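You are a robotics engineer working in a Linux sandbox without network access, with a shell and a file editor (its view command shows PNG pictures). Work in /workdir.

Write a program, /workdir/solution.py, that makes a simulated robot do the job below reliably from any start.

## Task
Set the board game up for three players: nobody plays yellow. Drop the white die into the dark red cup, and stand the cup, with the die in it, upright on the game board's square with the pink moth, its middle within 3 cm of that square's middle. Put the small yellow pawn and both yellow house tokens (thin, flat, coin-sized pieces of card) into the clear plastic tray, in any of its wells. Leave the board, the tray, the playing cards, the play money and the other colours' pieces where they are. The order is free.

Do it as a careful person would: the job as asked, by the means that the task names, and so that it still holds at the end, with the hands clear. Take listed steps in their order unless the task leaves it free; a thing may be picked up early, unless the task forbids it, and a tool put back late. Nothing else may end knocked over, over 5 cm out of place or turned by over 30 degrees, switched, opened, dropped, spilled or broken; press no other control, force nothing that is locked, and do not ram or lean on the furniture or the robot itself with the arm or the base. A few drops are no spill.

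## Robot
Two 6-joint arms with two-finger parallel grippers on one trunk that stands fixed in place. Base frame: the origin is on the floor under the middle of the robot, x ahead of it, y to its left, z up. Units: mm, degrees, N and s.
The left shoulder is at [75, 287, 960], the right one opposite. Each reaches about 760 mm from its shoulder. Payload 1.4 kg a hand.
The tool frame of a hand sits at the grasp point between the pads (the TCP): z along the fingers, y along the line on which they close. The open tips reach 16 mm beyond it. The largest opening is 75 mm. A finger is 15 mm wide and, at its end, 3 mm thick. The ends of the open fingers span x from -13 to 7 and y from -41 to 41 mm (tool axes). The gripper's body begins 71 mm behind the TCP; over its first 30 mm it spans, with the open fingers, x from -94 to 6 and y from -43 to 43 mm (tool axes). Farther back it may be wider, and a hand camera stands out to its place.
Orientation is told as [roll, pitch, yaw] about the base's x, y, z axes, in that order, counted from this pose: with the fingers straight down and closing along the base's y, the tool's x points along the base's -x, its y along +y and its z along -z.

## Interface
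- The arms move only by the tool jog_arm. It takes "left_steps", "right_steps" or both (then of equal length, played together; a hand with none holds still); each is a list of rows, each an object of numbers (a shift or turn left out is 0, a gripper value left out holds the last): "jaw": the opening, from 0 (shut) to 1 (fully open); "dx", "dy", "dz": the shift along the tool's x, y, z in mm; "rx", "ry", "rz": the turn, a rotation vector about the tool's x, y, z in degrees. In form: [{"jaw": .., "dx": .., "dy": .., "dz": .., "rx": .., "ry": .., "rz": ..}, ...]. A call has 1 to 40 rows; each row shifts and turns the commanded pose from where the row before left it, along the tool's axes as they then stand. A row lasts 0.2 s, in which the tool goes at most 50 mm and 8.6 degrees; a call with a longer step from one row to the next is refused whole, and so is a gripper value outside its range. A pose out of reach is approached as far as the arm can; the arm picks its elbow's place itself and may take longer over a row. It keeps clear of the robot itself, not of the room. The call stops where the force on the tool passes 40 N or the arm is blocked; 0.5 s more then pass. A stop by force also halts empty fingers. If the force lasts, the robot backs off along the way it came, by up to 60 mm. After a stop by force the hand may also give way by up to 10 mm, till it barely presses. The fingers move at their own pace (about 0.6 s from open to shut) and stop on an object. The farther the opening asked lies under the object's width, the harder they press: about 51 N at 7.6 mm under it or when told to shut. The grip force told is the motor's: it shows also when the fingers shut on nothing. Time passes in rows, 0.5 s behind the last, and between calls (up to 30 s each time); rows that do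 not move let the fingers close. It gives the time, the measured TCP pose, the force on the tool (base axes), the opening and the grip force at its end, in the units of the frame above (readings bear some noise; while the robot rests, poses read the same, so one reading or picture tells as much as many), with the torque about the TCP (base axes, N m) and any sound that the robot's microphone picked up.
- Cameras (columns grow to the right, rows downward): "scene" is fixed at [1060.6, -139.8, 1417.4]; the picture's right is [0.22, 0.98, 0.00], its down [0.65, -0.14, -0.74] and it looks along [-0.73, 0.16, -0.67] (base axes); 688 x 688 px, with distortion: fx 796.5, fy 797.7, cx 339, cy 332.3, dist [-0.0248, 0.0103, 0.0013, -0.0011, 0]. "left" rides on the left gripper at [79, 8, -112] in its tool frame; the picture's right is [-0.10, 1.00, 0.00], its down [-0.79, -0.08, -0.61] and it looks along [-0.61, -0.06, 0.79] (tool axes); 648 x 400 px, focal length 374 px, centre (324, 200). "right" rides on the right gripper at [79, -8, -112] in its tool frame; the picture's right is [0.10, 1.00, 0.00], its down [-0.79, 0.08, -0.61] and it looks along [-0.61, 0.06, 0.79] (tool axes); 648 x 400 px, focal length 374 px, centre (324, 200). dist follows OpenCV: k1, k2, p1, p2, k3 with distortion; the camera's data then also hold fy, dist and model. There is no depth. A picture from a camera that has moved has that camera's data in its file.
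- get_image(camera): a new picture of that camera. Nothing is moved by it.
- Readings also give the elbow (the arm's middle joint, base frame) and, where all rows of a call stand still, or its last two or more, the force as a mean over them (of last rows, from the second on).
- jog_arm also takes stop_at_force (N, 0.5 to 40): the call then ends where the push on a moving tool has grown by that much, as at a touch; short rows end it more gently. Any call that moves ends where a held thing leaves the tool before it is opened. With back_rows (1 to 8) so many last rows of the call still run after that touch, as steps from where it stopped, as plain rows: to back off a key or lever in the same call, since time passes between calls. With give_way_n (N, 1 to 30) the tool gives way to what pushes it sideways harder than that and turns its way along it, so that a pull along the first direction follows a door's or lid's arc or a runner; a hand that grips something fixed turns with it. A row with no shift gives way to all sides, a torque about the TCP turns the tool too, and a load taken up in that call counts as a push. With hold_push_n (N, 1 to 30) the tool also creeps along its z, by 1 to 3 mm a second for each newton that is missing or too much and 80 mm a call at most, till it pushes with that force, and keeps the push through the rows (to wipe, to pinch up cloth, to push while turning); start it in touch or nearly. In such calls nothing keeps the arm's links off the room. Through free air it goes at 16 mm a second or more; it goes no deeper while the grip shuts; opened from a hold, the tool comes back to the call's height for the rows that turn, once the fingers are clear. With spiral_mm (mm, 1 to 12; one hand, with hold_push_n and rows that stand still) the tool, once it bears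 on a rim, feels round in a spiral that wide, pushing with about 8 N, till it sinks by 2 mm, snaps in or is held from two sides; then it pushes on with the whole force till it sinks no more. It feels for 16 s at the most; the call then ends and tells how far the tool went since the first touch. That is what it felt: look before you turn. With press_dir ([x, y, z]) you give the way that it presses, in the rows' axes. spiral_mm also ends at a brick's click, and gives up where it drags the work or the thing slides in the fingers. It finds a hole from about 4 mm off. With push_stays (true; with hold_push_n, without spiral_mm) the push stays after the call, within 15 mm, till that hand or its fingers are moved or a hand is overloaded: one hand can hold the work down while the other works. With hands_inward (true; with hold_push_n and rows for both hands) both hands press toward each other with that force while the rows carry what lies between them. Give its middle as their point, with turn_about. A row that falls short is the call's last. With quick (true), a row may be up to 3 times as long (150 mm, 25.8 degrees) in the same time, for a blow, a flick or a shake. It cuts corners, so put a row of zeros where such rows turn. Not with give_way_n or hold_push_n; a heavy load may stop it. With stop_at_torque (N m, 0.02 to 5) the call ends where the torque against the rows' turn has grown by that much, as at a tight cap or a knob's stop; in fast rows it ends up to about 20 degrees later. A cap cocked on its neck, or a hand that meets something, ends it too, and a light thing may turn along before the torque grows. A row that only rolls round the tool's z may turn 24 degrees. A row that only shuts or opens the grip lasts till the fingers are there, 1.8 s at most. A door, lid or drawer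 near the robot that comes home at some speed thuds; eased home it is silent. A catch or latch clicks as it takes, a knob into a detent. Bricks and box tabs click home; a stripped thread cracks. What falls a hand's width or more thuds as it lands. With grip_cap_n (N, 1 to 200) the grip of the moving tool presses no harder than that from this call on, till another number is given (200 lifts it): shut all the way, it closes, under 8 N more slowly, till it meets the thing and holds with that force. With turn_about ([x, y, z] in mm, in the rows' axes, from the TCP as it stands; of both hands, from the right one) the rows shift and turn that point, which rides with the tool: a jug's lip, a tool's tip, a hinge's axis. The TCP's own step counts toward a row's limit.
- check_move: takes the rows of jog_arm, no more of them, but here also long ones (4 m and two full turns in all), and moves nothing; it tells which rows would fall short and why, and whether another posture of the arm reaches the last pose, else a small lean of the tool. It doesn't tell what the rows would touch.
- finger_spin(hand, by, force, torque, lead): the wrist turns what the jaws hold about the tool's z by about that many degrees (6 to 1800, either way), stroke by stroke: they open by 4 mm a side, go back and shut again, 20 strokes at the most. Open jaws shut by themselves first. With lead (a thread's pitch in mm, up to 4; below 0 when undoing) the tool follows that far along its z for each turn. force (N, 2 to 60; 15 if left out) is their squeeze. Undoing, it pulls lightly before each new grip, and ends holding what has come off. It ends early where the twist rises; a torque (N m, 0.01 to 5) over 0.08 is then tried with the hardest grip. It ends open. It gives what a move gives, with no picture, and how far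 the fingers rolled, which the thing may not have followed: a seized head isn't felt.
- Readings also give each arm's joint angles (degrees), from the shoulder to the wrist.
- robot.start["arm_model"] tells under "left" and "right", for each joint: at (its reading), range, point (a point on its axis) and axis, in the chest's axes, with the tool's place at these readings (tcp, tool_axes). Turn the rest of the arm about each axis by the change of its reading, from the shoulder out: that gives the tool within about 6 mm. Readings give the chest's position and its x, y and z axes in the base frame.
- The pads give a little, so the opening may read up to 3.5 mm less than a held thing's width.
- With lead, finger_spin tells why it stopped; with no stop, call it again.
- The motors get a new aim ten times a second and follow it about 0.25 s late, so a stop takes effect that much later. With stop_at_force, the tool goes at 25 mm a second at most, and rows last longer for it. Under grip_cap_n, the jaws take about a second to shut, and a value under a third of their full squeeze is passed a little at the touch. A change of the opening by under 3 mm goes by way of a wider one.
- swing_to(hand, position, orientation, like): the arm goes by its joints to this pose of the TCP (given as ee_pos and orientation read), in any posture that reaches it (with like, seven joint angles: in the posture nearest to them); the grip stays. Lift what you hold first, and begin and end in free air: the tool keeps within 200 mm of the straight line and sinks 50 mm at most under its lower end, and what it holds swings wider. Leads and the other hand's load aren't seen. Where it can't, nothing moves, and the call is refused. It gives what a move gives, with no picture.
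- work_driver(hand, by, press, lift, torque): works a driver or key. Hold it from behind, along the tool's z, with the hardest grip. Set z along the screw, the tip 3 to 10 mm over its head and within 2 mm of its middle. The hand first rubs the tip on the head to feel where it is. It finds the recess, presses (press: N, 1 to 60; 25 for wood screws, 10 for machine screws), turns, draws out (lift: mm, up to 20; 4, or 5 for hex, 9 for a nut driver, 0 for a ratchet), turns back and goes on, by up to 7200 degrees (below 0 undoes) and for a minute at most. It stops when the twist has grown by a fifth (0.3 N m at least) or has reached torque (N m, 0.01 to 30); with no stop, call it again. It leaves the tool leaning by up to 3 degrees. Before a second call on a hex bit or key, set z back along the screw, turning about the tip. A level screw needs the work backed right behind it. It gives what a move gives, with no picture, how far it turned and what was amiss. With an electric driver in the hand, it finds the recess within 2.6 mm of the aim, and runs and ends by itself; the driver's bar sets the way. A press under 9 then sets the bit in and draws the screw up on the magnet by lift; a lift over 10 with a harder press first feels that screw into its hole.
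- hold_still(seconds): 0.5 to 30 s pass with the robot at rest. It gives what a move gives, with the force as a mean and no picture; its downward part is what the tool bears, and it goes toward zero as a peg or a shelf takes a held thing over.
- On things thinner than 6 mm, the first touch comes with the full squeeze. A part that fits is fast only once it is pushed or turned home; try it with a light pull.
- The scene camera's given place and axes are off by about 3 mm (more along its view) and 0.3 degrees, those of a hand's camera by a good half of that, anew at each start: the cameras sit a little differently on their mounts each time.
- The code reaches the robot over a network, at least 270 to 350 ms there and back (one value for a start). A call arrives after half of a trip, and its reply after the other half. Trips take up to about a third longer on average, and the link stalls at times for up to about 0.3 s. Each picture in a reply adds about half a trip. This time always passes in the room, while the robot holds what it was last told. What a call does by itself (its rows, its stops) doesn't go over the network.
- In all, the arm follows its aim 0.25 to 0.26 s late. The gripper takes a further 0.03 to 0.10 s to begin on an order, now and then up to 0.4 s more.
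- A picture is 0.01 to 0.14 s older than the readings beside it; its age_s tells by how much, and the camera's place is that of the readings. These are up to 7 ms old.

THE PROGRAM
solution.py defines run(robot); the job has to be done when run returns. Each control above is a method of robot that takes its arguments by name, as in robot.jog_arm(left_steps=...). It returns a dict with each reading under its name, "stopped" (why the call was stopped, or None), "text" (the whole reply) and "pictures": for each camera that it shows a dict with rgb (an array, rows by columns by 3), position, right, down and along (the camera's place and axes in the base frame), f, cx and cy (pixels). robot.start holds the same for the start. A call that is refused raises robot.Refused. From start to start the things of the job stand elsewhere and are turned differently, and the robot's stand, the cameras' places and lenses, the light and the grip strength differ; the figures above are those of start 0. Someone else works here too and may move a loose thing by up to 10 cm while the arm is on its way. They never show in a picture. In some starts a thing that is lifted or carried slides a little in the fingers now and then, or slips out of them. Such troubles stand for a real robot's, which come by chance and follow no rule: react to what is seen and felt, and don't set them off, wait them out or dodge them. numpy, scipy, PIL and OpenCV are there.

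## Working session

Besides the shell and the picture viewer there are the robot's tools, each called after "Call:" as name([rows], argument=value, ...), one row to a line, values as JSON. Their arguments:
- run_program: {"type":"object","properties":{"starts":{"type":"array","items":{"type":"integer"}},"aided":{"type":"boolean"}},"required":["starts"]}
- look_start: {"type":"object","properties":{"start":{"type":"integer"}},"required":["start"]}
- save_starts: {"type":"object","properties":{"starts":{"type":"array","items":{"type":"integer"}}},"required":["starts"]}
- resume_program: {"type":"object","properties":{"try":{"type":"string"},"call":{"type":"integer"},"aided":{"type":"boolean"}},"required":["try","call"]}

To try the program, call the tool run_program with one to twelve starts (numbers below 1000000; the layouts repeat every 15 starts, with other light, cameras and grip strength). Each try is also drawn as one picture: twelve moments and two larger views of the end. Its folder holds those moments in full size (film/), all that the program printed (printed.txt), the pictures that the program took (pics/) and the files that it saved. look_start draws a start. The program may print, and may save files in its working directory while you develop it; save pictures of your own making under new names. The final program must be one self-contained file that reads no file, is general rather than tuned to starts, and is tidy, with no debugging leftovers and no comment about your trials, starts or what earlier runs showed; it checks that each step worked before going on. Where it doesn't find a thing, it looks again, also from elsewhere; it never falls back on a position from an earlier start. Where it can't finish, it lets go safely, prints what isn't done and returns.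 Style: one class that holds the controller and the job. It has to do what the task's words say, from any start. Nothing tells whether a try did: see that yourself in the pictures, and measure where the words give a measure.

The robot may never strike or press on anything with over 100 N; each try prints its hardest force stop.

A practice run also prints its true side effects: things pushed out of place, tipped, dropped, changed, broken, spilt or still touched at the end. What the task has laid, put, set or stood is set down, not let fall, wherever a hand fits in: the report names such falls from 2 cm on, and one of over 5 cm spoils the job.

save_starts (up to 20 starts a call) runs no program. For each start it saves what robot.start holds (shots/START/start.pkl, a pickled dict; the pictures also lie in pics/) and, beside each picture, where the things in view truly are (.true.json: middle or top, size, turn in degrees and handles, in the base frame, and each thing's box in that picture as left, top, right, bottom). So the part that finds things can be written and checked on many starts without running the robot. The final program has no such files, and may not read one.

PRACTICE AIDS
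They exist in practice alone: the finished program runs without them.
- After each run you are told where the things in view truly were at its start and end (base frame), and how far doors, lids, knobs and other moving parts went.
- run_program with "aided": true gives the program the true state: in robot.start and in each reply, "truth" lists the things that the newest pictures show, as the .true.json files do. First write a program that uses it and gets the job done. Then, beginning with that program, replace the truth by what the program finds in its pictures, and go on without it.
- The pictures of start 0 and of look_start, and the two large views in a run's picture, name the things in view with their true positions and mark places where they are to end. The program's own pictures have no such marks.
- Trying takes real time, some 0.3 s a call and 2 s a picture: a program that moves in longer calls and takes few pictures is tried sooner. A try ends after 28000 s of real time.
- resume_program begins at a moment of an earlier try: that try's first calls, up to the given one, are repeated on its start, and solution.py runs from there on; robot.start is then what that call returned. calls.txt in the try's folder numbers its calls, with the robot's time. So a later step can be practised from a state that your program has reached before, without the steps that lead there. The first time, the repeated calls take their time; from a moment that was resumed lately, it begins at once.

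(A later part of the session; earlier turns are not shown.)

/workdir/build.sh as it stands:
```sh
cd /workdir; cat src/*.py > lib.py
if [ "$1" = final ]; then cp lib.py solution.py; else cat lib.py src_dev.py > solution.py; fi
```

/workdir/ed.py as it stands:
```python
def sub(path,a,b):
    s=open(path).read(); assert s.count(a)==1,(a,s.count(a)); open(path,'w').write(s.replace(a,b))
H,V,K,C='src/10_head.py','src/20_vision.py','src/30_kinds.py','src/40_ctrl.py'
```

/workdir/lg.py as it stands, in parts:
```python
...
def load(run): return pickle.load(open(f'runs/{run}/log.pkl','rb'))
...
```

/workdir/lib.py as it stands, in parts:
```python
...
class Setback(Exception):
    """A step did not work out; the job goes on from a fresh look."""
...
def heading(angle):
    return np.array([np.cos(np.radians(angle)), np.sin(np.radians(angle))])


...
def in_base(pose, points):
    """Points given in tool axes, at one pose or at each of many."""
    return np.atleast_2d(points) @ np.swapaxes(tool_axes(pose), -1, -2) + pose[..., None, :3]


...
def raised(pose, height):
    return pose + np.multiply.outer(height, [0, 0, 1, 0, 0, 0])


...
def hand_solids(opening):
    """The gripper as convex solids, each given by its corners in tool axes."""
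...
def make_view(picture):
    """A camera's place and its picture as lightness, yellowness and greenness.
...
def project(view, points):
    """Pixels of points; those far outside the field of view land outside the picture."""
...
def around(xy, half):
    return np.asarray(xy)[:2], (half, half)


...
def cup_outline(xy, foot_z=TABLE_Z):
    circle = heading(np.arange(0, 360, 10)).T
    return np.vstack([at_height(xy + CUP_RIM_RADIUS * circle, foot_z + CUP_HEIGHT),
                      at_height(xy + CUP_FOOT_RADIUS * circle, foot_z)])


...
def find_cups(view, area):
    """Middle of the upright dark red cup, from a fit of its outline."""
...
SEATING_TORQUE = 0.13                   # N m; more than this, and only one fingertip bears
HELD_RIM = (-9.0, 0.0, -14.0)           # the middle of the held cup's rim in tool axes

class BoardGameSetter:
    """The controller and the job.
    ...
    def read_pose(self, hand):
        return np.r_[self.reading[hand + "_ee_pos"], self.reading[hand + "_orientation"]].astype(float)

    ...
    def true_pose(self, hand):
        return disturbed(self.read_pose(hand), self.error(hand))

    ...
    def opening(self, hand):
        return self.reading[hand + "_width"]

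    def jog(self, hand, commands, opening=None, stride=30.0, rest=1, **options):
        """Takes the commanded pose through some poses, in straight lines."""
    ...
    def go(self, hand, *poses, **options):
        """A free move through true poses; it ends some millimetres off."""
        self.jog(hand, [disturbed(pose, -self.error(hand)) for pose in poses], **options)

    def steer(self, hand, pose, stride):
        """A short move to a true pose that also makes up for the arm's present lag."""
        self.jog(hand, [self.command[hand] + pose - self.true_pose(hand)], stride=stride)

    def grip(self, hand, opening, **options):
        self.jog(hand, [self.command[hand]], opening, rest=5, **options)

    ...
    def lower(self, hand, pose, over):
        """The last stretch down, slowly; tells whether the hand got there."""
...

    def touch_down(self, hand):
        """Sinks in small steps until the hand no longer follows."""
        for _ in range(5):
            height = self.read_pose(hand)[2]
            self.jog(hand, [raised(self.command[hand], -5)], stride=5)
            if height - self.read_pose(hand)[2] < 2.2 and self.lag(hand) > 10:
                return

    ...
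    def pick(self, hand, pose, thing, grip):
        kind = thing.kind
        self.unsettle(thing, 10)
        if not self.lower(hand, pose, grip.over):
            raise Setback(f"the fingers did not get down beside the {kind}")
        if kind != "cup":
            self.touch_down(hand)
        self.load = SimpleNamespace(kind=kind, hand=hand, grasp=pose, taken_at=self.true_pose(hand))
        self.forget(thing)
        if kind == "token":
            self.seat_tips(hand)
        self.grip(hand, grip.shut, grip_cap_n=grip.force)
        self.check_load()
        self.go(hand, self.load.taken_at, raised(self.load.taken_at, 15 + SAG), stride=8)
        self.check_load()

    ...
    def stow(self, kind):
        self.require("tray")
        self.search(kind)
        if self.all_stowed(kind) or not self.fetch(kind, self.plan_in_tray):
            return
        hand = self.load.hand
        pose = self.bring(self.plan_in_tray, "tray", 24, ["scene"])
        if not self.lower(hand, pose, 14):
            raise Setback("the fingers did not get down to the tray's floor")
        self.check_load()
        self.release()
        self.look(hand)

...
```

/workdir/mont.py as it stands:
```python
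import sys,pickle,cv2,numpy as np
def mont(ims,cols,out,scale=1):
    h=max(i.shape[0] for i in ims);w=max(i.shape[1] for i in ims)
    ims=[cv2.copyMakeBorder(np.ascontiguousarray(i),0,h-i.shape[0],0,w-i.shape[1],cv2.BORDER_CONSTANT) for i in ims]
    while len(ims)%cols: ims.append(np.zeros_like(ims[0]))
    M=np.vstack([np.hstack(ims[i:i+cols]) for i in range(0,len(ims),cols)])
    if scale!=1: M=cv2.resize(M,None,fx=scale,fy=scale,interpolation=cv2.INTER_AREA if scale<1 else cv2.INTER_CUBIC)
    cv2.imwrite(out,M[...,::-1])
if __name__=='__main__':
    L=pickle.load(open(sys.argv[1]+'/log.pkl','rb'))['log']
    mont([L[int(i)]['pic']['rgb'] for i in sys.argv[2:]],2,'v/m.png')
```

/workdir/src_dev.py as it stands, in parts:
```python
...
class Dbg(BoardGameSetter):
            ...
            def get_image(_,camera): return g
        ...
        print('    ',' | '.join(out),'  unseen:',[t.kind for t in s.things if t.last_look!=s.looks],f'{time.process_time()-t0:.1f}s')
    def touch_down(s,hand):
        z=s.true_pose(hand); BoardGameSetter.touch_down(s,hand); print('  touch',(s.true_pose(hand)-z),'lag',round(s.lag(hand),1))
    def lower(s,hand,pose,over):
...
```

Call:
resume_program(try="046_start144", call=263, aided=true)

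```text
start 144: the program ran to its end; ended at 636 s after 24 calls; force stops 0; side effects: yellow token is still touched; game tray is still touched; picture: runs/048_start144/film.png
truly, at the start (base frame, mm): die middle [373.0, 34.0, 746.0], turned 127.0 degrees; dice cup middle [400.0, -86.0, 778.0], turned 66.0 degrees; pink moth square top [495.0, -169.0, 741.0], turned -90.0 degrees; yellow pawn middle [375.0, 103.0, 745.0], turned -90.0 degrees; clear game tray middle [568.0, 180.0, 753.0], turned 175.0 degrees; yellow house token middle [394.0, 333.0, 740.0], turned 99.0 degrees; yellow house token middle [401.0, 214.0, 740.0], turned 69.0 degrees; yellow-backed silver whale card middle [403.0, -197.0, 746.0]; yellow-backed golden moth card middle [400.0, -197.0, 744.0]; yellow-backed white egret card middle [403.0, -197.0, 745.0]; yellow-backed night moth card middle [399.0, -197.0, 743.0]; yellow-backed red crane card middle [402.0, -198.0, 745.0]; yellow-backed sand crab card middle [397.0, -199.0, 742.0]; yellow-backed purple crab card middle [393.0, -199.0, 740.0]; yellow-backed turtle card middle [395.0, -201.0, 741.0]; yellow-backed speckled hen card middle [401.0, -200.0, 744.0]
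truly, at the end (base frame, mm): dice cup middle [402.0, -92.0, 778.0], turned 62.0 degrees; pink moth square top [495.0, -169.0, 741.0], turned -90.0 degrees; clear game tray middle [568.0, 180.0, 753.0], turned 175.0 degrees; yellow house token middle [541.0, 166.0, 748.0], turned 104.0 degrees; yellow house token middle [401.0, 214.0, 740.0], turned 69.0 degrees; blue-backed golden carp card middle [404.0, -302.0, 746.0]; blue-backed squid card middle [400.0, -307.0, 741.0]; blue-backed pink moth card middle [399.0, -297.0, 740.0]; blue-backed golden pheasant card middle [407.0, -303.0, 745.0]; blue-backed yellow fish card middle [403.0, -309.0, 742.0]; blue-backed red beetle card middle [405.0, -307.0, 743.0]; blue-backed blue whale card middle [402.0, -293.0, 741.0]; blue-backed green carp card middle [407.0, -298.0, 745.0]; blue-backed brown snail card middle [407.0, -306.0, 744.0]; blue-backed green snail card middle [405.0, -292.0, 742.0]; blue-backed grey heron card middle [407.0, -294.0, 744.0]
[521.7 160.3 796.    2.8 -24.5  -2.2] F [-4.4, 2.2, 1.1] tok-tip [-2.2  9.2 -6.3] tok [528.0, 170.0, 776.0] [[568.0, 180.0, 753.0]]
[521.9 160.3 792.7   2.8 -24.4  -2.2] F [-1.7, 1.4, 0.4] tok-tip [-2.3  9.2 -7. ] tok [528.0, 170.0, 772.0] [[568.0, 180.0, 753.0]]
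[523.1 159.7 789.3   2.8 -24.6  -2.2] F [-1.6, 1.4, 2.4] tok-tip [-1.6  8.8 -6.6] tok [530.0, 169.0, 769.0] [[568.0, 180.0, 753.0]]
[523.3 160.3 785.    2.8 -24.5  -2.2] F [-2.8, 1.3, 1.7] tok-tip [-1.8  8.2 -6.3] tok [530.0, 169.0, 765.0] [[568.0, 180.0, 753.0]]
[524.8 159.5 782.9   2.7 -24.8  -2.2] F [0.3, 1.0, 2.3] tok-tip [-2.3  9.1 -7.2] tok [531.0, 169.0, 762.0] [[568.0, 180.0, 753.0]]
[525.5 159.7 778.7   2.7 -24.8  -2.1] F [-2.3, 1.0, 0.6] tok-tip [-2.   8.9 -7. ] tok [532.0, 169.0, 758.0] [[568.0, 180.0, 753.0]]
[526.3 159.7 775.4   2.7 -24.9  -2.1] F [-0.3, 0.4, 1.0] tok-tip [-1.9  7.9 -6.7] tok [533.0, 168.0, 755.0] [[568.0, 180.0, 753.0]]
[526.7 159.3 771.7   2.7 -24.9  -2.1] F [-0.2, 0.5, 2.2] tok-tip [-2.3  8.3 -7. ] tok [533.0, 168.0, 751.0] [[568.0, 180.0, 753.0]]
[526.8 159.2 768.5   2.7 -25.   -2.1] F [-2.3, 0.2, 2.7] tok-tip [-2.4  8.4 -6.9] tok [533.0, 168.0, 748.0] [[568.0, 180.0, 753.0]]
[528.2 158.7 767.9   2.6 -25.3  -2.1] F [-0.2, 0.4, 2.2] tok-tip [-1.9  8.9 -6.3] tok [535.0, 168.0, 748.0] [[568.0, 180.0, 753.0]]
[531.1 158.2 767.7   2.3 -26.   -1.9] F [-3.0, 1.8, 4.4] tok-tip [-1.9  8.5 -6.2] tok [538.0, 167.0, 748.0] [[568.0, 180.0, 753.0]]
[533.9 157.5 767.2   2.1 -26.6  -1.8] F [-4.8, 1.7, 5.3] tok-tip [-1.9  8.2 -5.8] tok [541.0, 166.0, 748.0] [[568.0, 180.0, 753.0]]
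```

```bash
cd /workdir && cat lg.py; cat vw.py; cat > t160.py <<'EOF'
from lg import *
import pickle,sys
np.set_printoptions(precision=1,suppress=True,linewidth=200)
run=sys.argv[1]; ns=[int(a) for a in sys.argv[2:]]
L=pickle.load(open(f'runs/{run}/log.pkl','rb')); ev,slots,model=pickle.load(open(f'runs/{run}/ev.pkl','rb'))
P={e[2]:e for e in ev if e[0]=='look'}
ims=[]
for n in ns:
    l=L[n-1]; v=make_view(l['pic']); pose=P[n][3]
    im=cv2.resize(l['pic']['rgb'],None,fx=2,fy=2,interpolation=cv2.INTER_CUBIC)
    for s in hand_solids(75):
        h=cv2.convexHull(np.round(project(v,in_base(pose,s))*2).astype(np.int32)); cv2.polylines(im,[h],True,(0,255,0),1)
    w=make_view(l['pic']); w.place,w.axes,w.clear=l['place'],l['axes'],l['clear']
    for c in find_cups(w,around(pose,220)):
        o=cup_outline(c.xy)
        for part in (o[:36],o[36:]): cv2.polylines(im,[np.round(project(w,part)*2).astype(np.int32)],True,(0,255,255),1)
        print(n,pose,c.xy,c.score)
    ims.append(im)
cv2.imwrite('v/m.png',np.vstack(ims)[...,::-1])
EOF
python t160.py 046_start144 7 8
```

```text
import pickle,numpy as np,cv2
from lib import *
from mont import mont
np.set_printoptions(precision=2,suppress=True,linewidth=220)
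def load(run): return pickle.load(open(f'runs/{run}/log.pkl','rb'))
def view_of(l):
    v=make_view(l['pic']); v.place=l['place']; v.axes=l['axes']; v.clear=l['clear'].copy(); return v
def crop(l,p,r=30,f=5):
    u=project(view_of(l),p).astype(int); im=np.pad(l['pic']['rgb'],((r,r),(r,r),(0,0)))
    u=np.clip(u,0,np.array(l['pic']['rgb'].shape[1::-1])-1)
    return cv2.resize((255*(im[u[1]:u[1]+2*r,u[0]:u[0]+2*r]/255.)**.75).astype(np.uint8),None,fx=f,fy=f,interpolation=cv2.INTER_CUBIC)
import sys,pickle,cv2,numpy as np
from mont import mont
L=pickle.load(open(f'runs/{sys.argv[1]}/log.pkl','rb'))
ims=[]
for a in sys.argv[2:]:
    im=L[int(a)-1]['pic']['rgb'].copy()
    if im.shape[0]>400: im=im[250:650,20:668].copy()
    im=(255*(im/255.)**.75).astype(np.uint8)
    cv2.putText(im,a,(5,25),0,.8,(255,255,0),2); ims.append(im)
mont(ims,3 if len(ims)>4 else 2,'v/m.png',0.8 if len(ims)>4 else 1)
7 [ 347.  -105.2  880.9    0.2  -17.6   -0.6] [406.6 -84.7] 0.9591940399593634
8 [395.4 -92.2 856.5   3.5 -21.2   0. ] [402.3 -94.8] 0.9208231054473286
```

View /workdir/v/m.png

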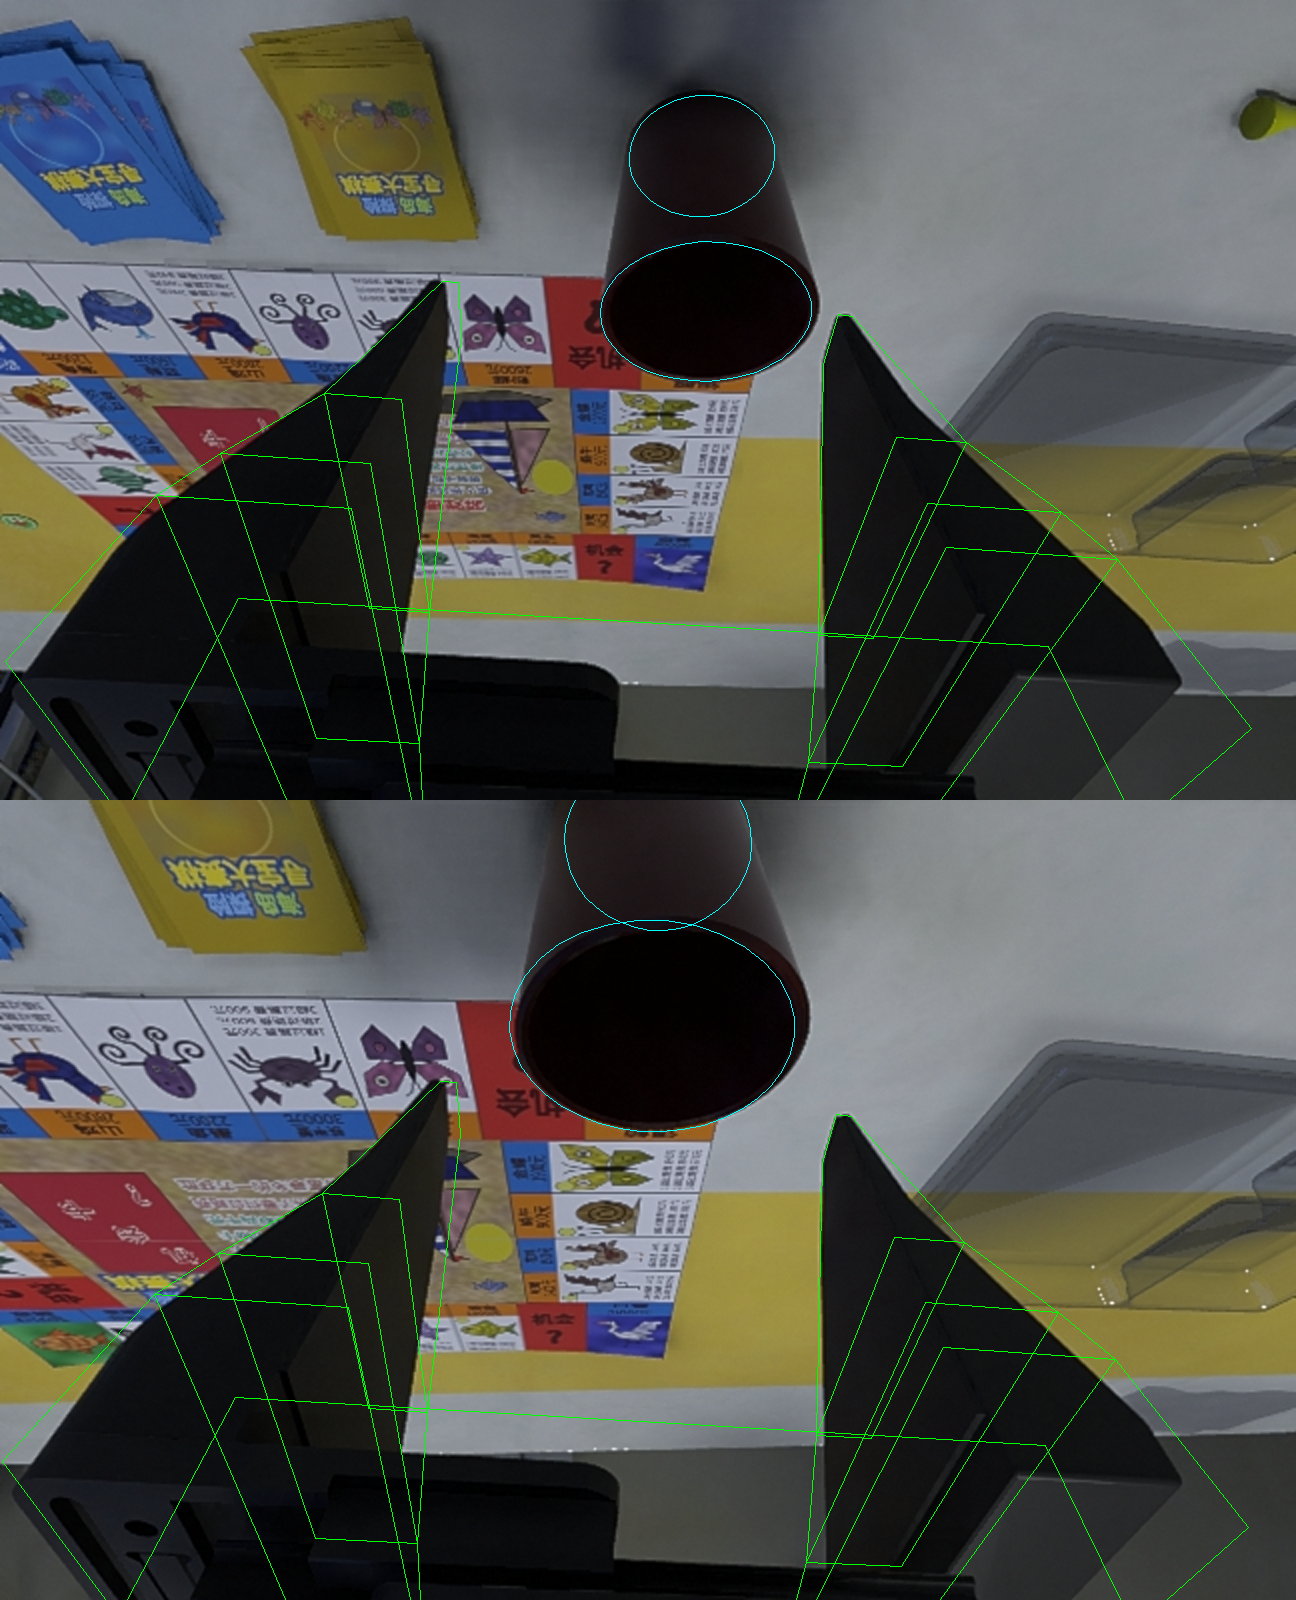

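```bash
cd /workdir && awk '$2>70 && $2<96' runs/046_start144/calls.txt; python - <<'EOF'
import pickle,numpy as np
np.set_printoptions(precision=2,suppress=True,linewidth=200)
ev,slots,model=pickle.load(open('runs/046_start144/ev.pkl','rb'))
for e in ev:
    if e[0]=='look' and e[2] in (7,8,9): print(e)
L=pickle.load(open('runs/046_start144/log.pkl','rb'))
for n in (1,6,7,8,9):
    T=L[n-1]['truth']; T=T['things'] if isinstance(T,dict) else T
    print(n,[t for t in T if t['name']=='dice cup'])
EOF
```

```text
31 72.0 s jog_arm
32 72.3 s get_image
33 76.0 s jog_arm
34 77.2 s jog_arm
35 77.6 s get_image
36 82.7 s jog_arm
37 85.1 s jog_arm
38 87.7 s jog_arm
39 89.5 s hold_still
40 91.6 s jog_arm
41 94.4 s jog_arm
42 94.7 s get_image
('look', 'right', 7, array([ 347. , -105.2,  880.9,    0.2,  -17.6,   -0.6]), array([ 34.9,  14.5,   0. , 110.5,  40.4,  99.9,  34.1]), array([ 349.74, -104.21,  880.36,    0.  ,  -18.  ,    0.  ]))
('look', 'right', 8, array([395.4, -92.2, 856.5,   3.5, -21.2,   0. ]), array([ 32. ,  22.2,   0. , 106.8,  31. ,  98. ,  29.9]), array([394.25, -93.59, 851.55,   3.23, -20.63,   0.4 ]))
('look', 'right', 9, array([400. , -86.6, 858.9,  -0.5, -18.4,   4.5]), array([33. , 26.6,  0. , 99.1, 38.2, 99.1, 27.3]), array([403.2, -84.6, 868.1,   0.1, -19.5,   4.2]))
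1 [{'name': 'dice cup', 'centre': [400.0, -86.0, 778.0], 'size': [64.0, 62.0, 75.0], 'yaw': 66.0, 'tilt': 0, 'foot_top_z': [740.0, 815.0]}]
6 [{'name': 'dice cup', 'centre': [402.0, -88.0, 778.0], 'size': [64.0, 62.0, 75.0], 'yaw': 65.0, 'tilt': 0, 'foot_top_z': [740.0, 815.0]}]
7 [{'name': 'dice cup', 'centre': [402.0, -88.0, 778.0], 'size': [64.0, 62.0, 75.0], 'yaw': 65.0, 'tilt': 0, 'foot_top_z': [740.0, 815.0]}]
8 [{'name': 'dice cup', 'centre': [402.0, -88.0, 778.0], 'size': [64.0, 62.0, 75.0], 'yaw': 65.0, 'tilt': 0, 'foot_top_z': [740.0, 815.0]}]
9 [{'name': 'dice cup', 'centre': [403.0, -87.0, 826.0], 'size': [64.0, 62.0, 75.0], 'yaw': 8.0, 'tilt': 85, 'foot_top_z': [778.0, 873.0]}]
```

```bash
cd /workdir && cat > exp15.py <<'EOF'

def run(robot):
    np.set_printoptions(precision=1,suppress=True,linewidth=200)
    r=robot.hold_still(seconds=0.5)
    s=BoardGameSetter.__new__(BoardGameSetter); s.robot=robot; s.reading=r
    s.command={'right':np.array([394.25,-93.59,851.55,3.23,-20.63,0.4])}
    err=np.array([395,-95,856,0,-19,0.])-s.read_pose('right')
    s.true_pose=lambda h: s.read_pose(h)+err
    def tell():
        g=robot.get_image(camera='right'); T=g['truth']; T=T['things'] if isinstance(T,dict) else T
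        print(s.true_pose('right')-pose,'F',s.reading['right_wrist_force'],[(t['centre'],t['tilt']) for t in T if t['name']=='dice cup'])
    pose=np.array([397.5,-94.1,798.9,0,-18,0.])
    tell(); s.steer('right',raised(pose,36),6); tell()
    c=s.command['right'].copy(); d=pose-s.true_pose('right')
    for i in range(1,8):
        s.jog('right',[c+d*i/7],stride=6); tell()
EOF
cat lib.py exp15.py > solution.py
```

```text
(no output)
```

Call:
resume_program(try="046_start144", call=35, aided=true)

```text
start 144: the program ran to its end; ended at 92 s after 18 calls; force stops 0; side effects: none; picture: runs/049_start144/film.png
truly, at the start (base frame, mm): die middle [373.0, 34.0, 746.0], turned 127.0 degrees; dice cup middle [400.0, -86.0, 778.0], turned 66.0 degrees; pink moth square top [495.0, -169.0, 741.0], turned -90.0 degrees; yellow pawn middle [375.0, 103.0, 745.0], turned -90.0 degrees; clear game tray middle [568.0, 180.0, 753.0], turned 175.0 degrees; yellow house token middle [394.0, 333.0, 740.0], turned 99.0 degrees; yellow house token middle [401.0, 214.0, 740.0], turned 69.0 degrees; yellow-backed silver whale card middle [403.0, -197.0, 746.0]; yellow-backed golden moth card middle [400.0, -197.0, 744.0]; yellow-backed white egret card middle [403.0, -197.0, 745.0]; yellow-backed night moth card middle [399.0, -197.0, 743.0]; yellow-backed red crane card middle [402.0, -198.0, 745.0]; yellow-backed sand crab card middle [397.0, -199.0, 742.0]; yellow-backed purple crab card middle [393.0, -199.0, 740.0]; yellow-backed turtle card middle [395.0, -201.0, 741.0]; yellow-backed speckled hen card middle [401.0, -200.0, 744.0]
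truly, at the end (base frame, mm): die middle [410.0, -83.0, 750.0], turned -84.0 degrees; dice cup middle [402.0, -88.0, 778.0], turned 63.0 degrees; pink moth square top [495.0, -169.0, 741.0], turned -90.0 degrees; yellow pawn middle [375.0, 103.0, 745.0], turned -90.0 degrees; clear game tray middle [568.0, 180.0, 753.0], turned 175.0 degrees; yellow house token middle [394.0, 333.0, 740.0], turned 99.0 degrees; yellow house token middle [401.0, 214.0, 740.0], turned 69.0 degrees; yellow-backed silver whale card middle [403.0, -197.0, 746.0]; yellow-backed white egret card middle [403.0, -197.0, 745.0]; yellow-backed golden moth card middle [400.0, -197.0, 744.0]; yellow-backed night moth card middle [399.0, -197.0, 743.0]; yellow-backed red crane card middle [402.0, -198.0, 745.0]; yellow-backed sand crab card middle [397.0, -199.0, 742.0]; yellow-backed speckled hen card middle [401.0, -200.0, 744.0]; yellow-backed purple crab card middle [393.0, -199.0, 740.0]; yellow-backed turtle card middle [395.0, -201.0, 741.0]
[-2.5 -0.9 57.1  0.  -1.   0. ] F [-0.4, -0.2, 3.1] [([402.0, -87.0, 778.0], 0)]
[-1.6 -0.9 34.1 -0.6  0.4  0.4] F [-0.6, 0.0, 1.8] [([402.0, -87.0, 778.0], 0)]
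[ 0.8  0.7 31.6 -0.3 -0.1  0.3] F [-0.6, 0.8, 2.0] [([402.0, -87.0, 778.0], 0)]
[ 1.   0.3 25.9 -0.4  0.   0.3] F [-2.5, -0.1, 1.9] [([402.0, -87.0, 778.0], 0)]
[ 1.6  0.8 21.1 -0.4  0.   0.3] F [-0.7, 1.0, 1.3] [([402.0, -87.0, 778.0], 0)]
[ 1.8  0.8 16.2  0.3 -0.3  0. ] F [0.1, 0.5, 1.7] [([402.0, -88.0, 778.0], 0)]
[ 1.5  0.6 10.4  0.2 -0.3  0. ] F [-1.4, -0.9, 1.2] [([402.0, -88.0, 778.0], 0)]
[ 2.2  1.1  6.2  0.3 -0.3  0. ] F [-0.4, 0.6, 2.3] [([402.0, -88.0, 778.0], 0)]
[ 2.8  1.5  1.7  0.3 -0.3  0. ] F [2.0, 1.8, 0.9] [([402.0, -88.0, 778.0], 0)]
```

```bash
cd /workdir && ls runs/049_start144/pics | head -30 && python - <<'EOF'
import glob,cv2,numpy as np
from mont import mont
F=sorted(glob.glob('runs/049_start144/pics/*right.png'))
ims=[(255*(cv2.imread(f)[...,::-1]/255.)**.6).astype(np.uint8) for f in F[-8:][::2]]
mont(ims,2,'v/m.png',1)
EOF
```

```text
047_right.json
047_right.png
049_right.json
049_right.png
051_right.json
051_right.png
054_right.json
054_right.png
056_right.json
056_right.png
058_right.json
058_right.png
060_right.json
060_right.png
063_right.json
063_right.png
065_right.json
065_right.png
067_right.json
067_right.png
```

View /workdir/v/m.png

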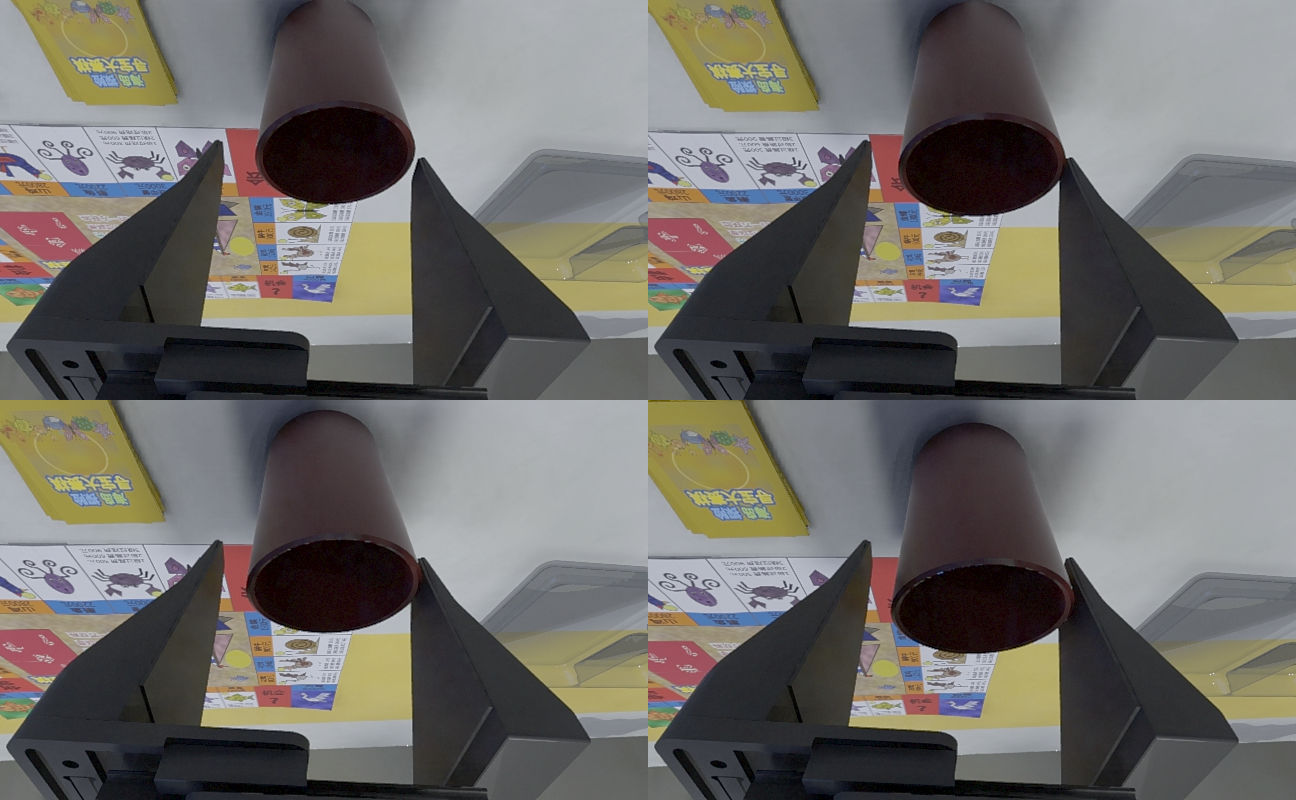

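```bash
cd /workdir && cat > exp15.py <<'EOF'

def run(robot):
    np.set_printoptions(precision=1,suppress=True,linewidth=200)
    r=robot.hold_still(seconds=0.5)
    s=BoardGameSetter.__new__(BoardGameSetter); s.robot=robot; s.reading=r; h='right'
    s.command={'right':np.array([394.25,-93.59,851.55,3.23,-20.63,0.4])}
    err=np.array([395,-95,856,0,-19,0.])-s.read_pose('right')
    s.true_pose=lambda h: s.read_pose(h)+err
    def cup():
        g=robot.get_image(camera='right'); T=g['truth']; T=T['things'] if isinstance(T,dict) else T
        t=[t for t in T if t['name']=='dice cup'][0]; return np.array(t['centre']),t['tilt']
    for off in (-6,6,-9,9,-12,12,-15,15,-18,18):
        c,t=cup()
        if t>10: break
        pose=np.array([c[0]-4.5,c[1]+off,798.9,0,-18,0.])
        s.steer(h,raised(pose,52),15)
        ok=s.lower(h,pose+[-BACK,0,0,0,0,0],36); c1,t1=cup(); m1=(s.true_pose(h)-pose)[:3]
        s.steer(h,pose,5); c2,t2=cup(); m2=(s.true_pose(h)-pose)[:3]
        s.grip(h,0,grip_cap_n=20); w=s.opening(h); c3,t3=cup()
        s.grip(h,75); s.steer(h,raised(s.true_pose(h),60),8); c4,t4=cup()
        print(off,ok,m1,m2,'cup',c1-c,t1,c2-c,t2,'w',w,c3-c,t3,c4-c,t4)
BACK=24
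EOF
cat lib.py exp15.py > solution.py
```

```text
(no output)
```

Call:
resume_program(try="046_start144", call=35, aided=true)

```text
start 144: the program ran to its end; ended at 143 s after 42 calls; force stops 0; side effects: dice cup tipped; picture: runs/050_start144/film.png
truly, at the start (base frame, mm): die middle [373.0, 34.0, 746.0], turned 127.0 degrees; dice cup middle [400.0, -86.0, 778.0], turned 66.0 degrees; pink moth square top [495.0, -169.0, 741.0], turned -90.0 degrees; yellow pawn middle [375.0, 103.0, 745.0], turned -90.0 degrees; clear game tray middle [568.0, 180.0, 753.0], turned 175.0 degrees; yellow house token middle [394.0, 333.0, 740.0], turned 99.0 degrees; yellow house token middle [401.0, 214.0, 740.0], turned 69.0 degrees; yellow-backed silver whale card middle [403.0, -197.0, 746.0]; yellow-backed golden moth card middle [400.0, -197.0, 744.0]; yellow-backed white egret card middle [403.0, -197.0, 745.0]; yellow-backed night moth card middle [399.0, -197.0, 743.0]; yellow-backed red crane card middle [402.0, -198.0, 745.0]; yellow-backed sand crab card middle [397.0, -199.0, 742.0]; yellow-backed purple crab card middle [393.0, -199.0, 740.0]; yellow-backed turtle card middle [395.0, -201.0, 741.0]; yellow-backed speckled hen card middle [401.0, -200.0, 744.0]
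truly, at the end (base frame, mm): dice cup middle [450.0, -147.0, 768.0], turned 15.0 degrees; pink moth square top [495.0, -169.0, 741.0], turned -90.0 degrees; yellow pawn middle [375.0, 103.0, 745.0], turned -90.0 degrees; clear game tray middle [568.0, 180.0, 753.0], turned 175.0 degrees; yellow house token middle [394.0, 333.0, 740.0], turned 99.0 degrees; yellow house token middle [401.0, 214.0, 740.0], turned 69.0 degrees; yellow-backed silver whale card middle [403.0, -197.0, 746.0]; yellow-backed white egret card middle [403.0, -197.0, 745.0]; yellow-backed golden moth card middle [400.0, -197.0, 744.0]; yellow-backed red crane card middle [402.0, -198.0, 745.0]; yellow-backed night moth card middle [399.0, -197.0, 743.0]; yellow-backed speckled hen card middle [401.0, -200.0, 744.0]; yellow-backed purple crab card middle [393.0, -199.0, 740.0]; yellow-backed turtle card middle [395.0, -201.0, 741.0]; yellow-backed starfish card middle [406.0, -203.0, 742.0]; yellow-backed dark blue hen card middle [405.0, -204.0, 741.0]
-6 True [-24.6   0.3   0.1] [-2.3 -0.5 -2.4] cup [ 0. -2.  0.] 0 [ 1. -2.  0.] 0 w 61.6 [ 1. -8.  0.] 0 [ 1. -8.  0.] 0
6 True [-24.9   0.2   1.1] [1.6 1.8 0.3] cup [12.  3.  0.] 0 [12.  3.  0.] 0 w 62.2 [13.  6.  0.] 0 [12.  6.  0.] 0
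-9 True [-18.2  10.    5.6] [-13.3 -13.2 -15.2] cup [2. 4. 3.] 8 [ 19. -28.   6.] 47 w 0.4 [ 35. -58. -10.] 86 [ 35. -58. -10.] 86
```

```bash
cd /workdir && sed -i 's/^BACK=24/BACK=62/; s/s.steer(h,raised(pose,52),15)$/s.steer(h,raised(pose,52)+[-BACK,0,0,0,0,0],15)/' exp15.py && cat lib.py exp15.py > solution.py; tail -12 exp15.py
```

```text
        t=[t for t in T if t['name']=='dice cup'][0]; return np.array(t['centre']),t['tilt']
    for off in (-6,6,-9,9,-12,12,-15,15,-18,18):
        c,t=cup()
        if t>10: break
        pose=np.array([c[0]-4.5,c[1]+off,798.9,0,-18,0.])
        s.steer(h,raised(pose,52)+[-BACK,0,0,0,0,0],15)
        ok=s.lower(h,pose+[-BACK,0,0,0,0,0],36); c1,t1=cup(); m1=(s.true_pose(h)-pose)[:3]
        s.steer(h,pose,5); c2,t2=cup(); m2=(s.true_pose(h)-pose)[:3]
        s.grip(h,0,grip_cap_n=20); w=s.opening(h); c3,t3=cup()
        s.grip(h,75); s.steer(h,raised(s.true_pose(h),60),8); c4,t4=cup()
        print(off,ok,m1,m2,'cup',c1-c,t1,c2-c,t2,'w',w,c3-c,t3,c4-c,t4)
BACK=62
```

Call:
resume_program(try="046_start144", call=35, aided=true)

```text
start 144: the program ran to its end; ended at 284 s after 122 calls; force stops 0; side effects: board was pushed out of place; picture: runs/051_start144/film.png
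truly, at the start (base frame, mm): die middle [373.0, 34.0, 746.0], turned 127.0 degrees; dice cup middle [400.0, -86.0, 778.0], turned 66.0 degrees; pink moth square top [495.0, -169.0, 741.0], turned -90.0 degrees; yellow pawn middle [375.0, 103.0, 745.0], turned -90.0 degrees; clear game tray middle [568.0, 180.0, 753.0], turned 175.0 degrees; yellow house token middle [394.0, 333.0, 740.0], turned 99.0 degrees; yellow house token middle [401.0, 214.0, 740.0], turned 69.0 degrees; yellow-backed silver whale card middle [403.0, -197.0, 746.0]; yellow-backed golden moth card middle [400.0, -197.0, 744.0]; yellow-backed white egret card middle [403.0, -197.0, 745.0]; yellow-backed night moth card middle [399.0, -197.0, 743.0]; yellow-backed red crane card middle [402.0, -198.0, 745.0]; yellow-backed sand crab card middle [397.0, -199.0, 742.0]; yellow-backed purple crab card middle [393.0, -199.0, 740.0]; yellow-backed turtle card middle [395.0, -201.0, 741.0]; yellow-backed speckled hen card middle [401.0, -200.0, 744.0]
truly, at the end (base frame, mm): dice cup middle [520.0, -107.0, 778.0], turned 45.0 degrees; pink moth square top [570.0, -156.0, 741.0], turned -104.0 degrees; yellow pawn middle [375.0, 103.0, 745.0], turned -90.0 degrees; clear game tray middle [568.0, 180.0, 753.0], turned 175.0 degrees; yellow house token middle [394.0, 333.0, 740.0], turned 99.0 degrees; yellow house token middle [401.0, 214.0, 740.0], turned 69.0 degrees; yellow-backed silver whale card middle [403.0, -197.0, 746.0]; yellow-backed starfish card middle [406.0, -203.0, 742.0]; blue-backed green snail card middle [405.0, -292.0, 742.0]; blue-backed grey heron card middle [407.0, -294.0, 744.0]; blue-backed blue whale card middle [402.0, -293.0, 741.0]; blue-backed green carp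 card middle [407.0, -298.0, 745.0]; blue-backed golden carp card middle [404.0, -302.0, 746.0]; blue-backed golden pheasant card middle [407.0, -303.0, 745.0]; blue-backed brown snail card middle [407.0, -306.0, 744.0]; game board middle [671.0, -267.0, 741.0]
-6 True [-62.7  -0.4  -1.2] [-0.9 -0.8 -0.8] cup [0. 0. 0.] 0 [ 5. -3.  0.] 0 w 61.3 [ 4. -8.  0.] 0 [ 4. -8.  0.] 0
6 True [-61.5   0.9  -0.1] [-0.5 -0.6 -1.7] cup [0. 0. 0.] 0 [0. 0. 0.] 0 w 61.2 [1. 3. 0.] 0 [1. 3. 0.] 0
-9 True [-61.8   0.4   0.2] [-2.7 -1.  -2.4] cup [0. 0. 0.] 0 [11. -6.  0.] 0 w 61.9 [ 11. -11.   0.] 0 [ 11. -11.   0.] 0
9 True [-62.1   0.8  -0.8] [-2.3 -1.1 -2.5] cup [0. 0. 0.] 0 [1. 0. 0.] 0 w 61.6 [2. 6. 0.] 0 [2. 6. 0.] 0
-12 True [-62.5   1.1  -0.2] [-2.6 -0.8 -1.9] cup [0. 0. 0.] 0 [16. -8.  0.] 0 w 60.5 [ 16. -15.   0.] 0 [ 16. -15.   0.] 0
12 True [-61.6   0.5   0.4] [-2.1 -0.4 -2.9] cup [0. 0. 0.] 0 [5. 4. 0.] 0 w 62.3 [ 5. 11.  0.] 0 [ 5. 11.  0.] 0
-15 True [-61.4   1.5  -0.2] [-1.7  1.4 -1.4] cup [0. 0. 0.] 0 [17. -9.  0.] 0 w 60.7 [ 17. -16.   0.] 0 [ 17. -16.   0.] 0
15 True [-61.2   0.2  -0.4] [-3.9  0.  -2. ] cup [0. 0. 0.] 0 [13.  7.  0.] 0 w 61.7 [12. 13.  0.] 0 [13. 13.  0.] 0
-18 True [-61.5   0.8  -1. ] [-2.4  0.6 -0.6] cup [0. 0. 0.] 0 [ 27. -10.   0.] 0 w 50.7 [ 32. -19.   0.] 0 [ 32. -19.   0.] 0
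18 True [-61.7   0.6  -0.3] [-1.7  0.  -1.7] cup [0. 0. 0.] 0 [16.  9.  0.] 0 w 60.6 [17. 16.  0.] 0 [17. 16.  0.] 0
```

```bash
cd /workdir && cp -r src old/src_046 && python - <<'EOF'
from ed import *
sub(C,'''    def touch_down(self, hand):
        """Sinks in small steps until the hand no longer follows."""
        for _ in range(5):
            height = self.read_pose(hand)[2]
''','''    def touch_down(self, hand, lowest=-np.inf):
        """Sinks in small steps until the hand no longer follows, or is about as low as it should go."""
        for _ in range(5):
            if self.true_pose(hand)[2] < lowest + 2.5:
                return
            height = self.read_pose(hand)[2]
''')
sub(C,'''        if not self.lower(hand, pose, grip.over):
            raise Setback(f"the fingers did not get down beside the {kind}")
        if kind != "cup":
            self.touch_down(hand)
''','''        back = CUP_ENTRY * heading(pose[5]) * (kind == "cup")
        if not self.lower(hand, pose - np.pad(back, (0, 4)), grip.over):
            raise Setback(f"the fingers did not get down beside the {kind}")
        if kind == "cup":
            self.steer(hand, pose, stride=5)
        else:
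            self.touch_down(hand)
''')
sub(C,'''        if not self.lower(hand, pose, 14):
            raise Setback("the fingers did not get down to the tray's floor")
''','''        if not self.lower(hand, raised(pose, 8), 8):
            raise Setback("the fingers did not get down into the tray")
        self.touch_down(hand, pose[2])
''')
sub(K,'''HELD_RIM = (-9.0''','''CUP_ENTRY = 52.0                        # the fingers slide onto the cup from so far back; from above they could tip it
HELD_RIM = (-9.0''')
sub('src_dev.py','''    def touch_down(s,hand):
        z=s.true_pose(hand); BoardGameSetter.touch_down(s,hand);''','''    def touch_down(s,hand,*a):
        z=s.true_pose(hand); BoardGameSetter.touch_down(s,hand,*a);''')
EOF
sh build.sh; awk 'length>120' src/*.py
```

```text
(no output)
```

Call:
run_program(starts=[144,154,148], aided=true)

```text
start 144: the program ran to its end; ended at 286 s after 136 calls; force stops 0; side effects: none; picture: runs/052_start144/film.png
truly, at the start (base frame, mm): die middle [373.0, 34.0, 746.0], turned 127.0 degrees; dice cup middle [400.0, -86.0, 778.0], turned 66.0 degrees; pink moth square top [495.0, -169.0, 741.0], turned -90.0 degrees; yellow pawn middle [375.0, 103.0, 745.0], turned -90.0 degrees; clear game tray middle [568.0, 180.0, 753.0], turned 175.0 degrees; yellow house token middle [394.0, 333.0, 740.0], turned 99.0 degrees; yellow house token middle [401.0, 214.0, 740.0], turned 69.0 degrees; yellow-backed silver whale card middle [403.0, -197.0, 746.0]; yellow-backed golden moth card middle [400.0, -197.0, 744.0]; yellow-backed white egret card middle [403.0, -197.0, 745.0]; yellow-backed night moth card middle [399.0, -197.0, 743.0]; yellow-backed red crane card middle [402.0, -198.0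, 745.0]; yellow-backed sand crab card middle [397.0, -199.0, 742.0]; yellow-backed purple crab card middle [393.0, -199.0, 740.0]; yellow-backed turtle card middle [395.0, -201.0, 741.0]; yellow-backed speckled hen card middle [401.0, -200.0, 744.0]
truly, at the end (base frame, mm): dice cup middle [493.0, -178.0, 778.0], turned 70.0 degrees; pink moth square top [495.0, -169.0, 741.0], turned -90.0 degrees; yellow pawn middle [538.0, 270.0, 749.0], turned -25.0 degrees; clear game tray middle [563.0, 188.0, 753.0], turned 174.0 degrees; yellow house token middle [528.0, 127.0, 744.0], turned 101.0 degrees; yellow house token middle [521.0, 168.0, 744.0], turned 75.0 degrees; blue-backed golden carp card middle [404.0, -302.0, 746.0]; blue-backed squid card middle [400.0, -307.0, 741.0]; blue-backed pink moth card middle [399.0, -297.0, 740.0]; blue-backed golden pheasant card middle [407.0, -303.0, 745.0]; blue-backed yellow fish card middle [403.0, -309.0, 742.0]; blue-backed red beetle card middle [405.0, -307.0, 743.0]; blue-backed blue whale card middle [402.0, -293.0, 741.0]; blue-backed green carp card middle [407.0, -298.0, 745.0]; blue-backed brown snail card middle [407.0, -306.0, 744.0]; blue-backed green snail card middle [405.0, -292.0, 742.0]
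The game is set up for three players.

start 154: the program ran to its end; ended at 272 s after 132 calls; force stops 0; side effects: yellow house token was let fall 4 cm into its place; picture: runs/052_start154/film.png
truly, at the start (base frame, mm): die middle [449.0, 37.0, 746.0], turned -177.0 degrees; dice cup middle [476.0, -171.0, 778.0], turned -174.0 degrees; pink moth square top [595.0, -219.0, 741.0], turned -90.0 degrees; yellow pawn middle [475.0, 53.0, 745.0], turned -90.0 degrees; clear game tray middle [672.0, 171.0, 753.0], turned 134.0 degrees; yellow house token middle [488.0, 227.0, 740.0], turned 43.0 degrees; yellow house token middle [453.0, 185.0, 740.0], turned -43.0 degrees; yellow-backed purple crab card middle [493.0, -249.0, 740.0]; yellow-backed golden moth card middle [500.0, -247.0, 744.0]; yellow-backed sand crab card middle [497.0, -249.0, 742.0]; yellow-backed night moth card middle [499.0, -247.0, 743.0]; yellow-backed turtle card middle [495.0, -251.0, 741.0]; yellow-backed silver whale card middle [503.0, -247.0, 746.0]; yellow-backed red crane card middle [502.0, -248.0, 745.0]; yellow-backed speckled hen card middle [501.0, -250.0, 744.0]; yellow-backed starfish card middle [506.0, -253.0, 742.0]
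truly, at the end (base frame, mm): dice cup middle [600.0, -218.0, 778.0], turned -174.0 degrees; pink moth square top [596.0, -218.0, 741.0], turned -90.0 degrees; yellow pawn middle [620.0, 105.0, 749.0], turned -57.0 degrees; clear game tray middle [672.0, 171.0, 753.0], turned 134.0 degrees; yellow house token middle [635.0, 181.0, 744.0], turned 44.0 degrees; yellow house token middle [601.0, 144.0, 744.0], turned -45.0 degrees; blue-backed golden carp card middle [504.0, -352.0, 746.0]; blue-backed blue whale card middle [502.0, -343.0, 741.0]; yellow-backed purple crab card middle [493.0, -249.0, 740.0]; yellow-backed turtle card middle [495.0, -251.0, 741.0]; blue-backed yellow fish card middle [503.0, -359.0, 742.0]; blue-backed green snail card middle [505.0, -342.0, 742.0]; blue-backed golden pheasant card middle [507.0, -353.0, 745.0]; yellow-backed sand crab card middle [497.0, -249.0, 742.0]; blue-backed green carp card middle [507.0, -348.0, 745.0]; blue-backed grey heron card middle [507.0, -344.0, 744.0]
STOP stopped in row 9 (left hand): the held thing left the tool; the commanded pose is now the measured one
Setback: a move ended early: stopped in row 9 (left hand): the held thing left the tool; the commanded pose is now the measured one.
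The game is set up for three players.

start 148: the program ran to its end; ended at 288 s after 136 calls; force stops 0; side effects: none; picture: runs/052_start148/film.png
truly, at the start (base frame, mm): die middle [347.0, 15.0, 746.0], turned -157.0 degrees; dice cup middle [399.0, -98.0, 778.0], turned -50.0 degrees; pink moth square top [495.0, -169.0, 741.0], turned -90.0 degrees; yellow pawn middle [375.0, 103.0, 745.0], turned -90.0 degrees; clear game tray middle [566.0, 117.0, 753.0], turned 107.0 degrees; yellow house token middle [403.0, 298.0, 740.0], turned -179.0 degrees; yellow house token middle [450.0, 314.0, 740.0], turned -151.0 degrees; yellow-backed silver whale card middle [403.0, -197.0, 746.0]; yellow-backed golden moth card middle [400.0, -197.0, 744.0]; yellow-backed night moth card middle [399.0, -197.0, 743.0]; yellow-backed sand crab card middle [397.0, -199.0, 742.0]; yellow-backed red crane card middle [402.0, -198.0, 745.0]; yellow-backed purple crab card middle [393.0, -199.0, 740.0]; yellow-backed turtle card middle [395.0, -201.0, 741.0]; yellow-backed speckled hen card middle [401.0, -200.0, 744.0]; yellow-backed starfish card middle [406.0, -203.0, 742.0]
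truly, at the end (base frame, mm): dice cup middle [494.0, -172.0, 778.0], turned -60.0 degrees; pink moth square top [495.0, -169.0, 741.0], turned -90.0 degrees; yellow pawn middle [497.0, 146.0, 749.0], turned 161.0 degrees; clear game tray middle [566.0, 117.0, 753.0], turned 107.0 degrees; yellow house token middle [497.0, 101.0, 744.0], turned -164.0 degrees; yellow house token middle [472.0, 138.0, 744.0], turned -150.0 degrees; blue-backed golden carp card middle [404.0, -302.0, 746.0]; blue-backed squid card middle [400.0, -307.0, 741.0]; blue-backed pink moth card middle [399.0, -297.0, 740.0]; blue-backed golden pheasant card middle [407.0, -303.0, 745.0]; blue-backed yellow fish card middle [403.0, -309.0, 742.0]; blue-backed red beetle card middle [405.0, -307.0, 743.0]; blue-backed blue whale card middle [402.0, -293.0, 741.0]; blue-backed brown snail card middle [407.0, -306.0, 744.0]; blue-backed green carp card middle [407.0, -298.0, 745.0]; blue-backed green snail card middle [405.0, -292.0, 742.0]
The game is set up for three players.
```

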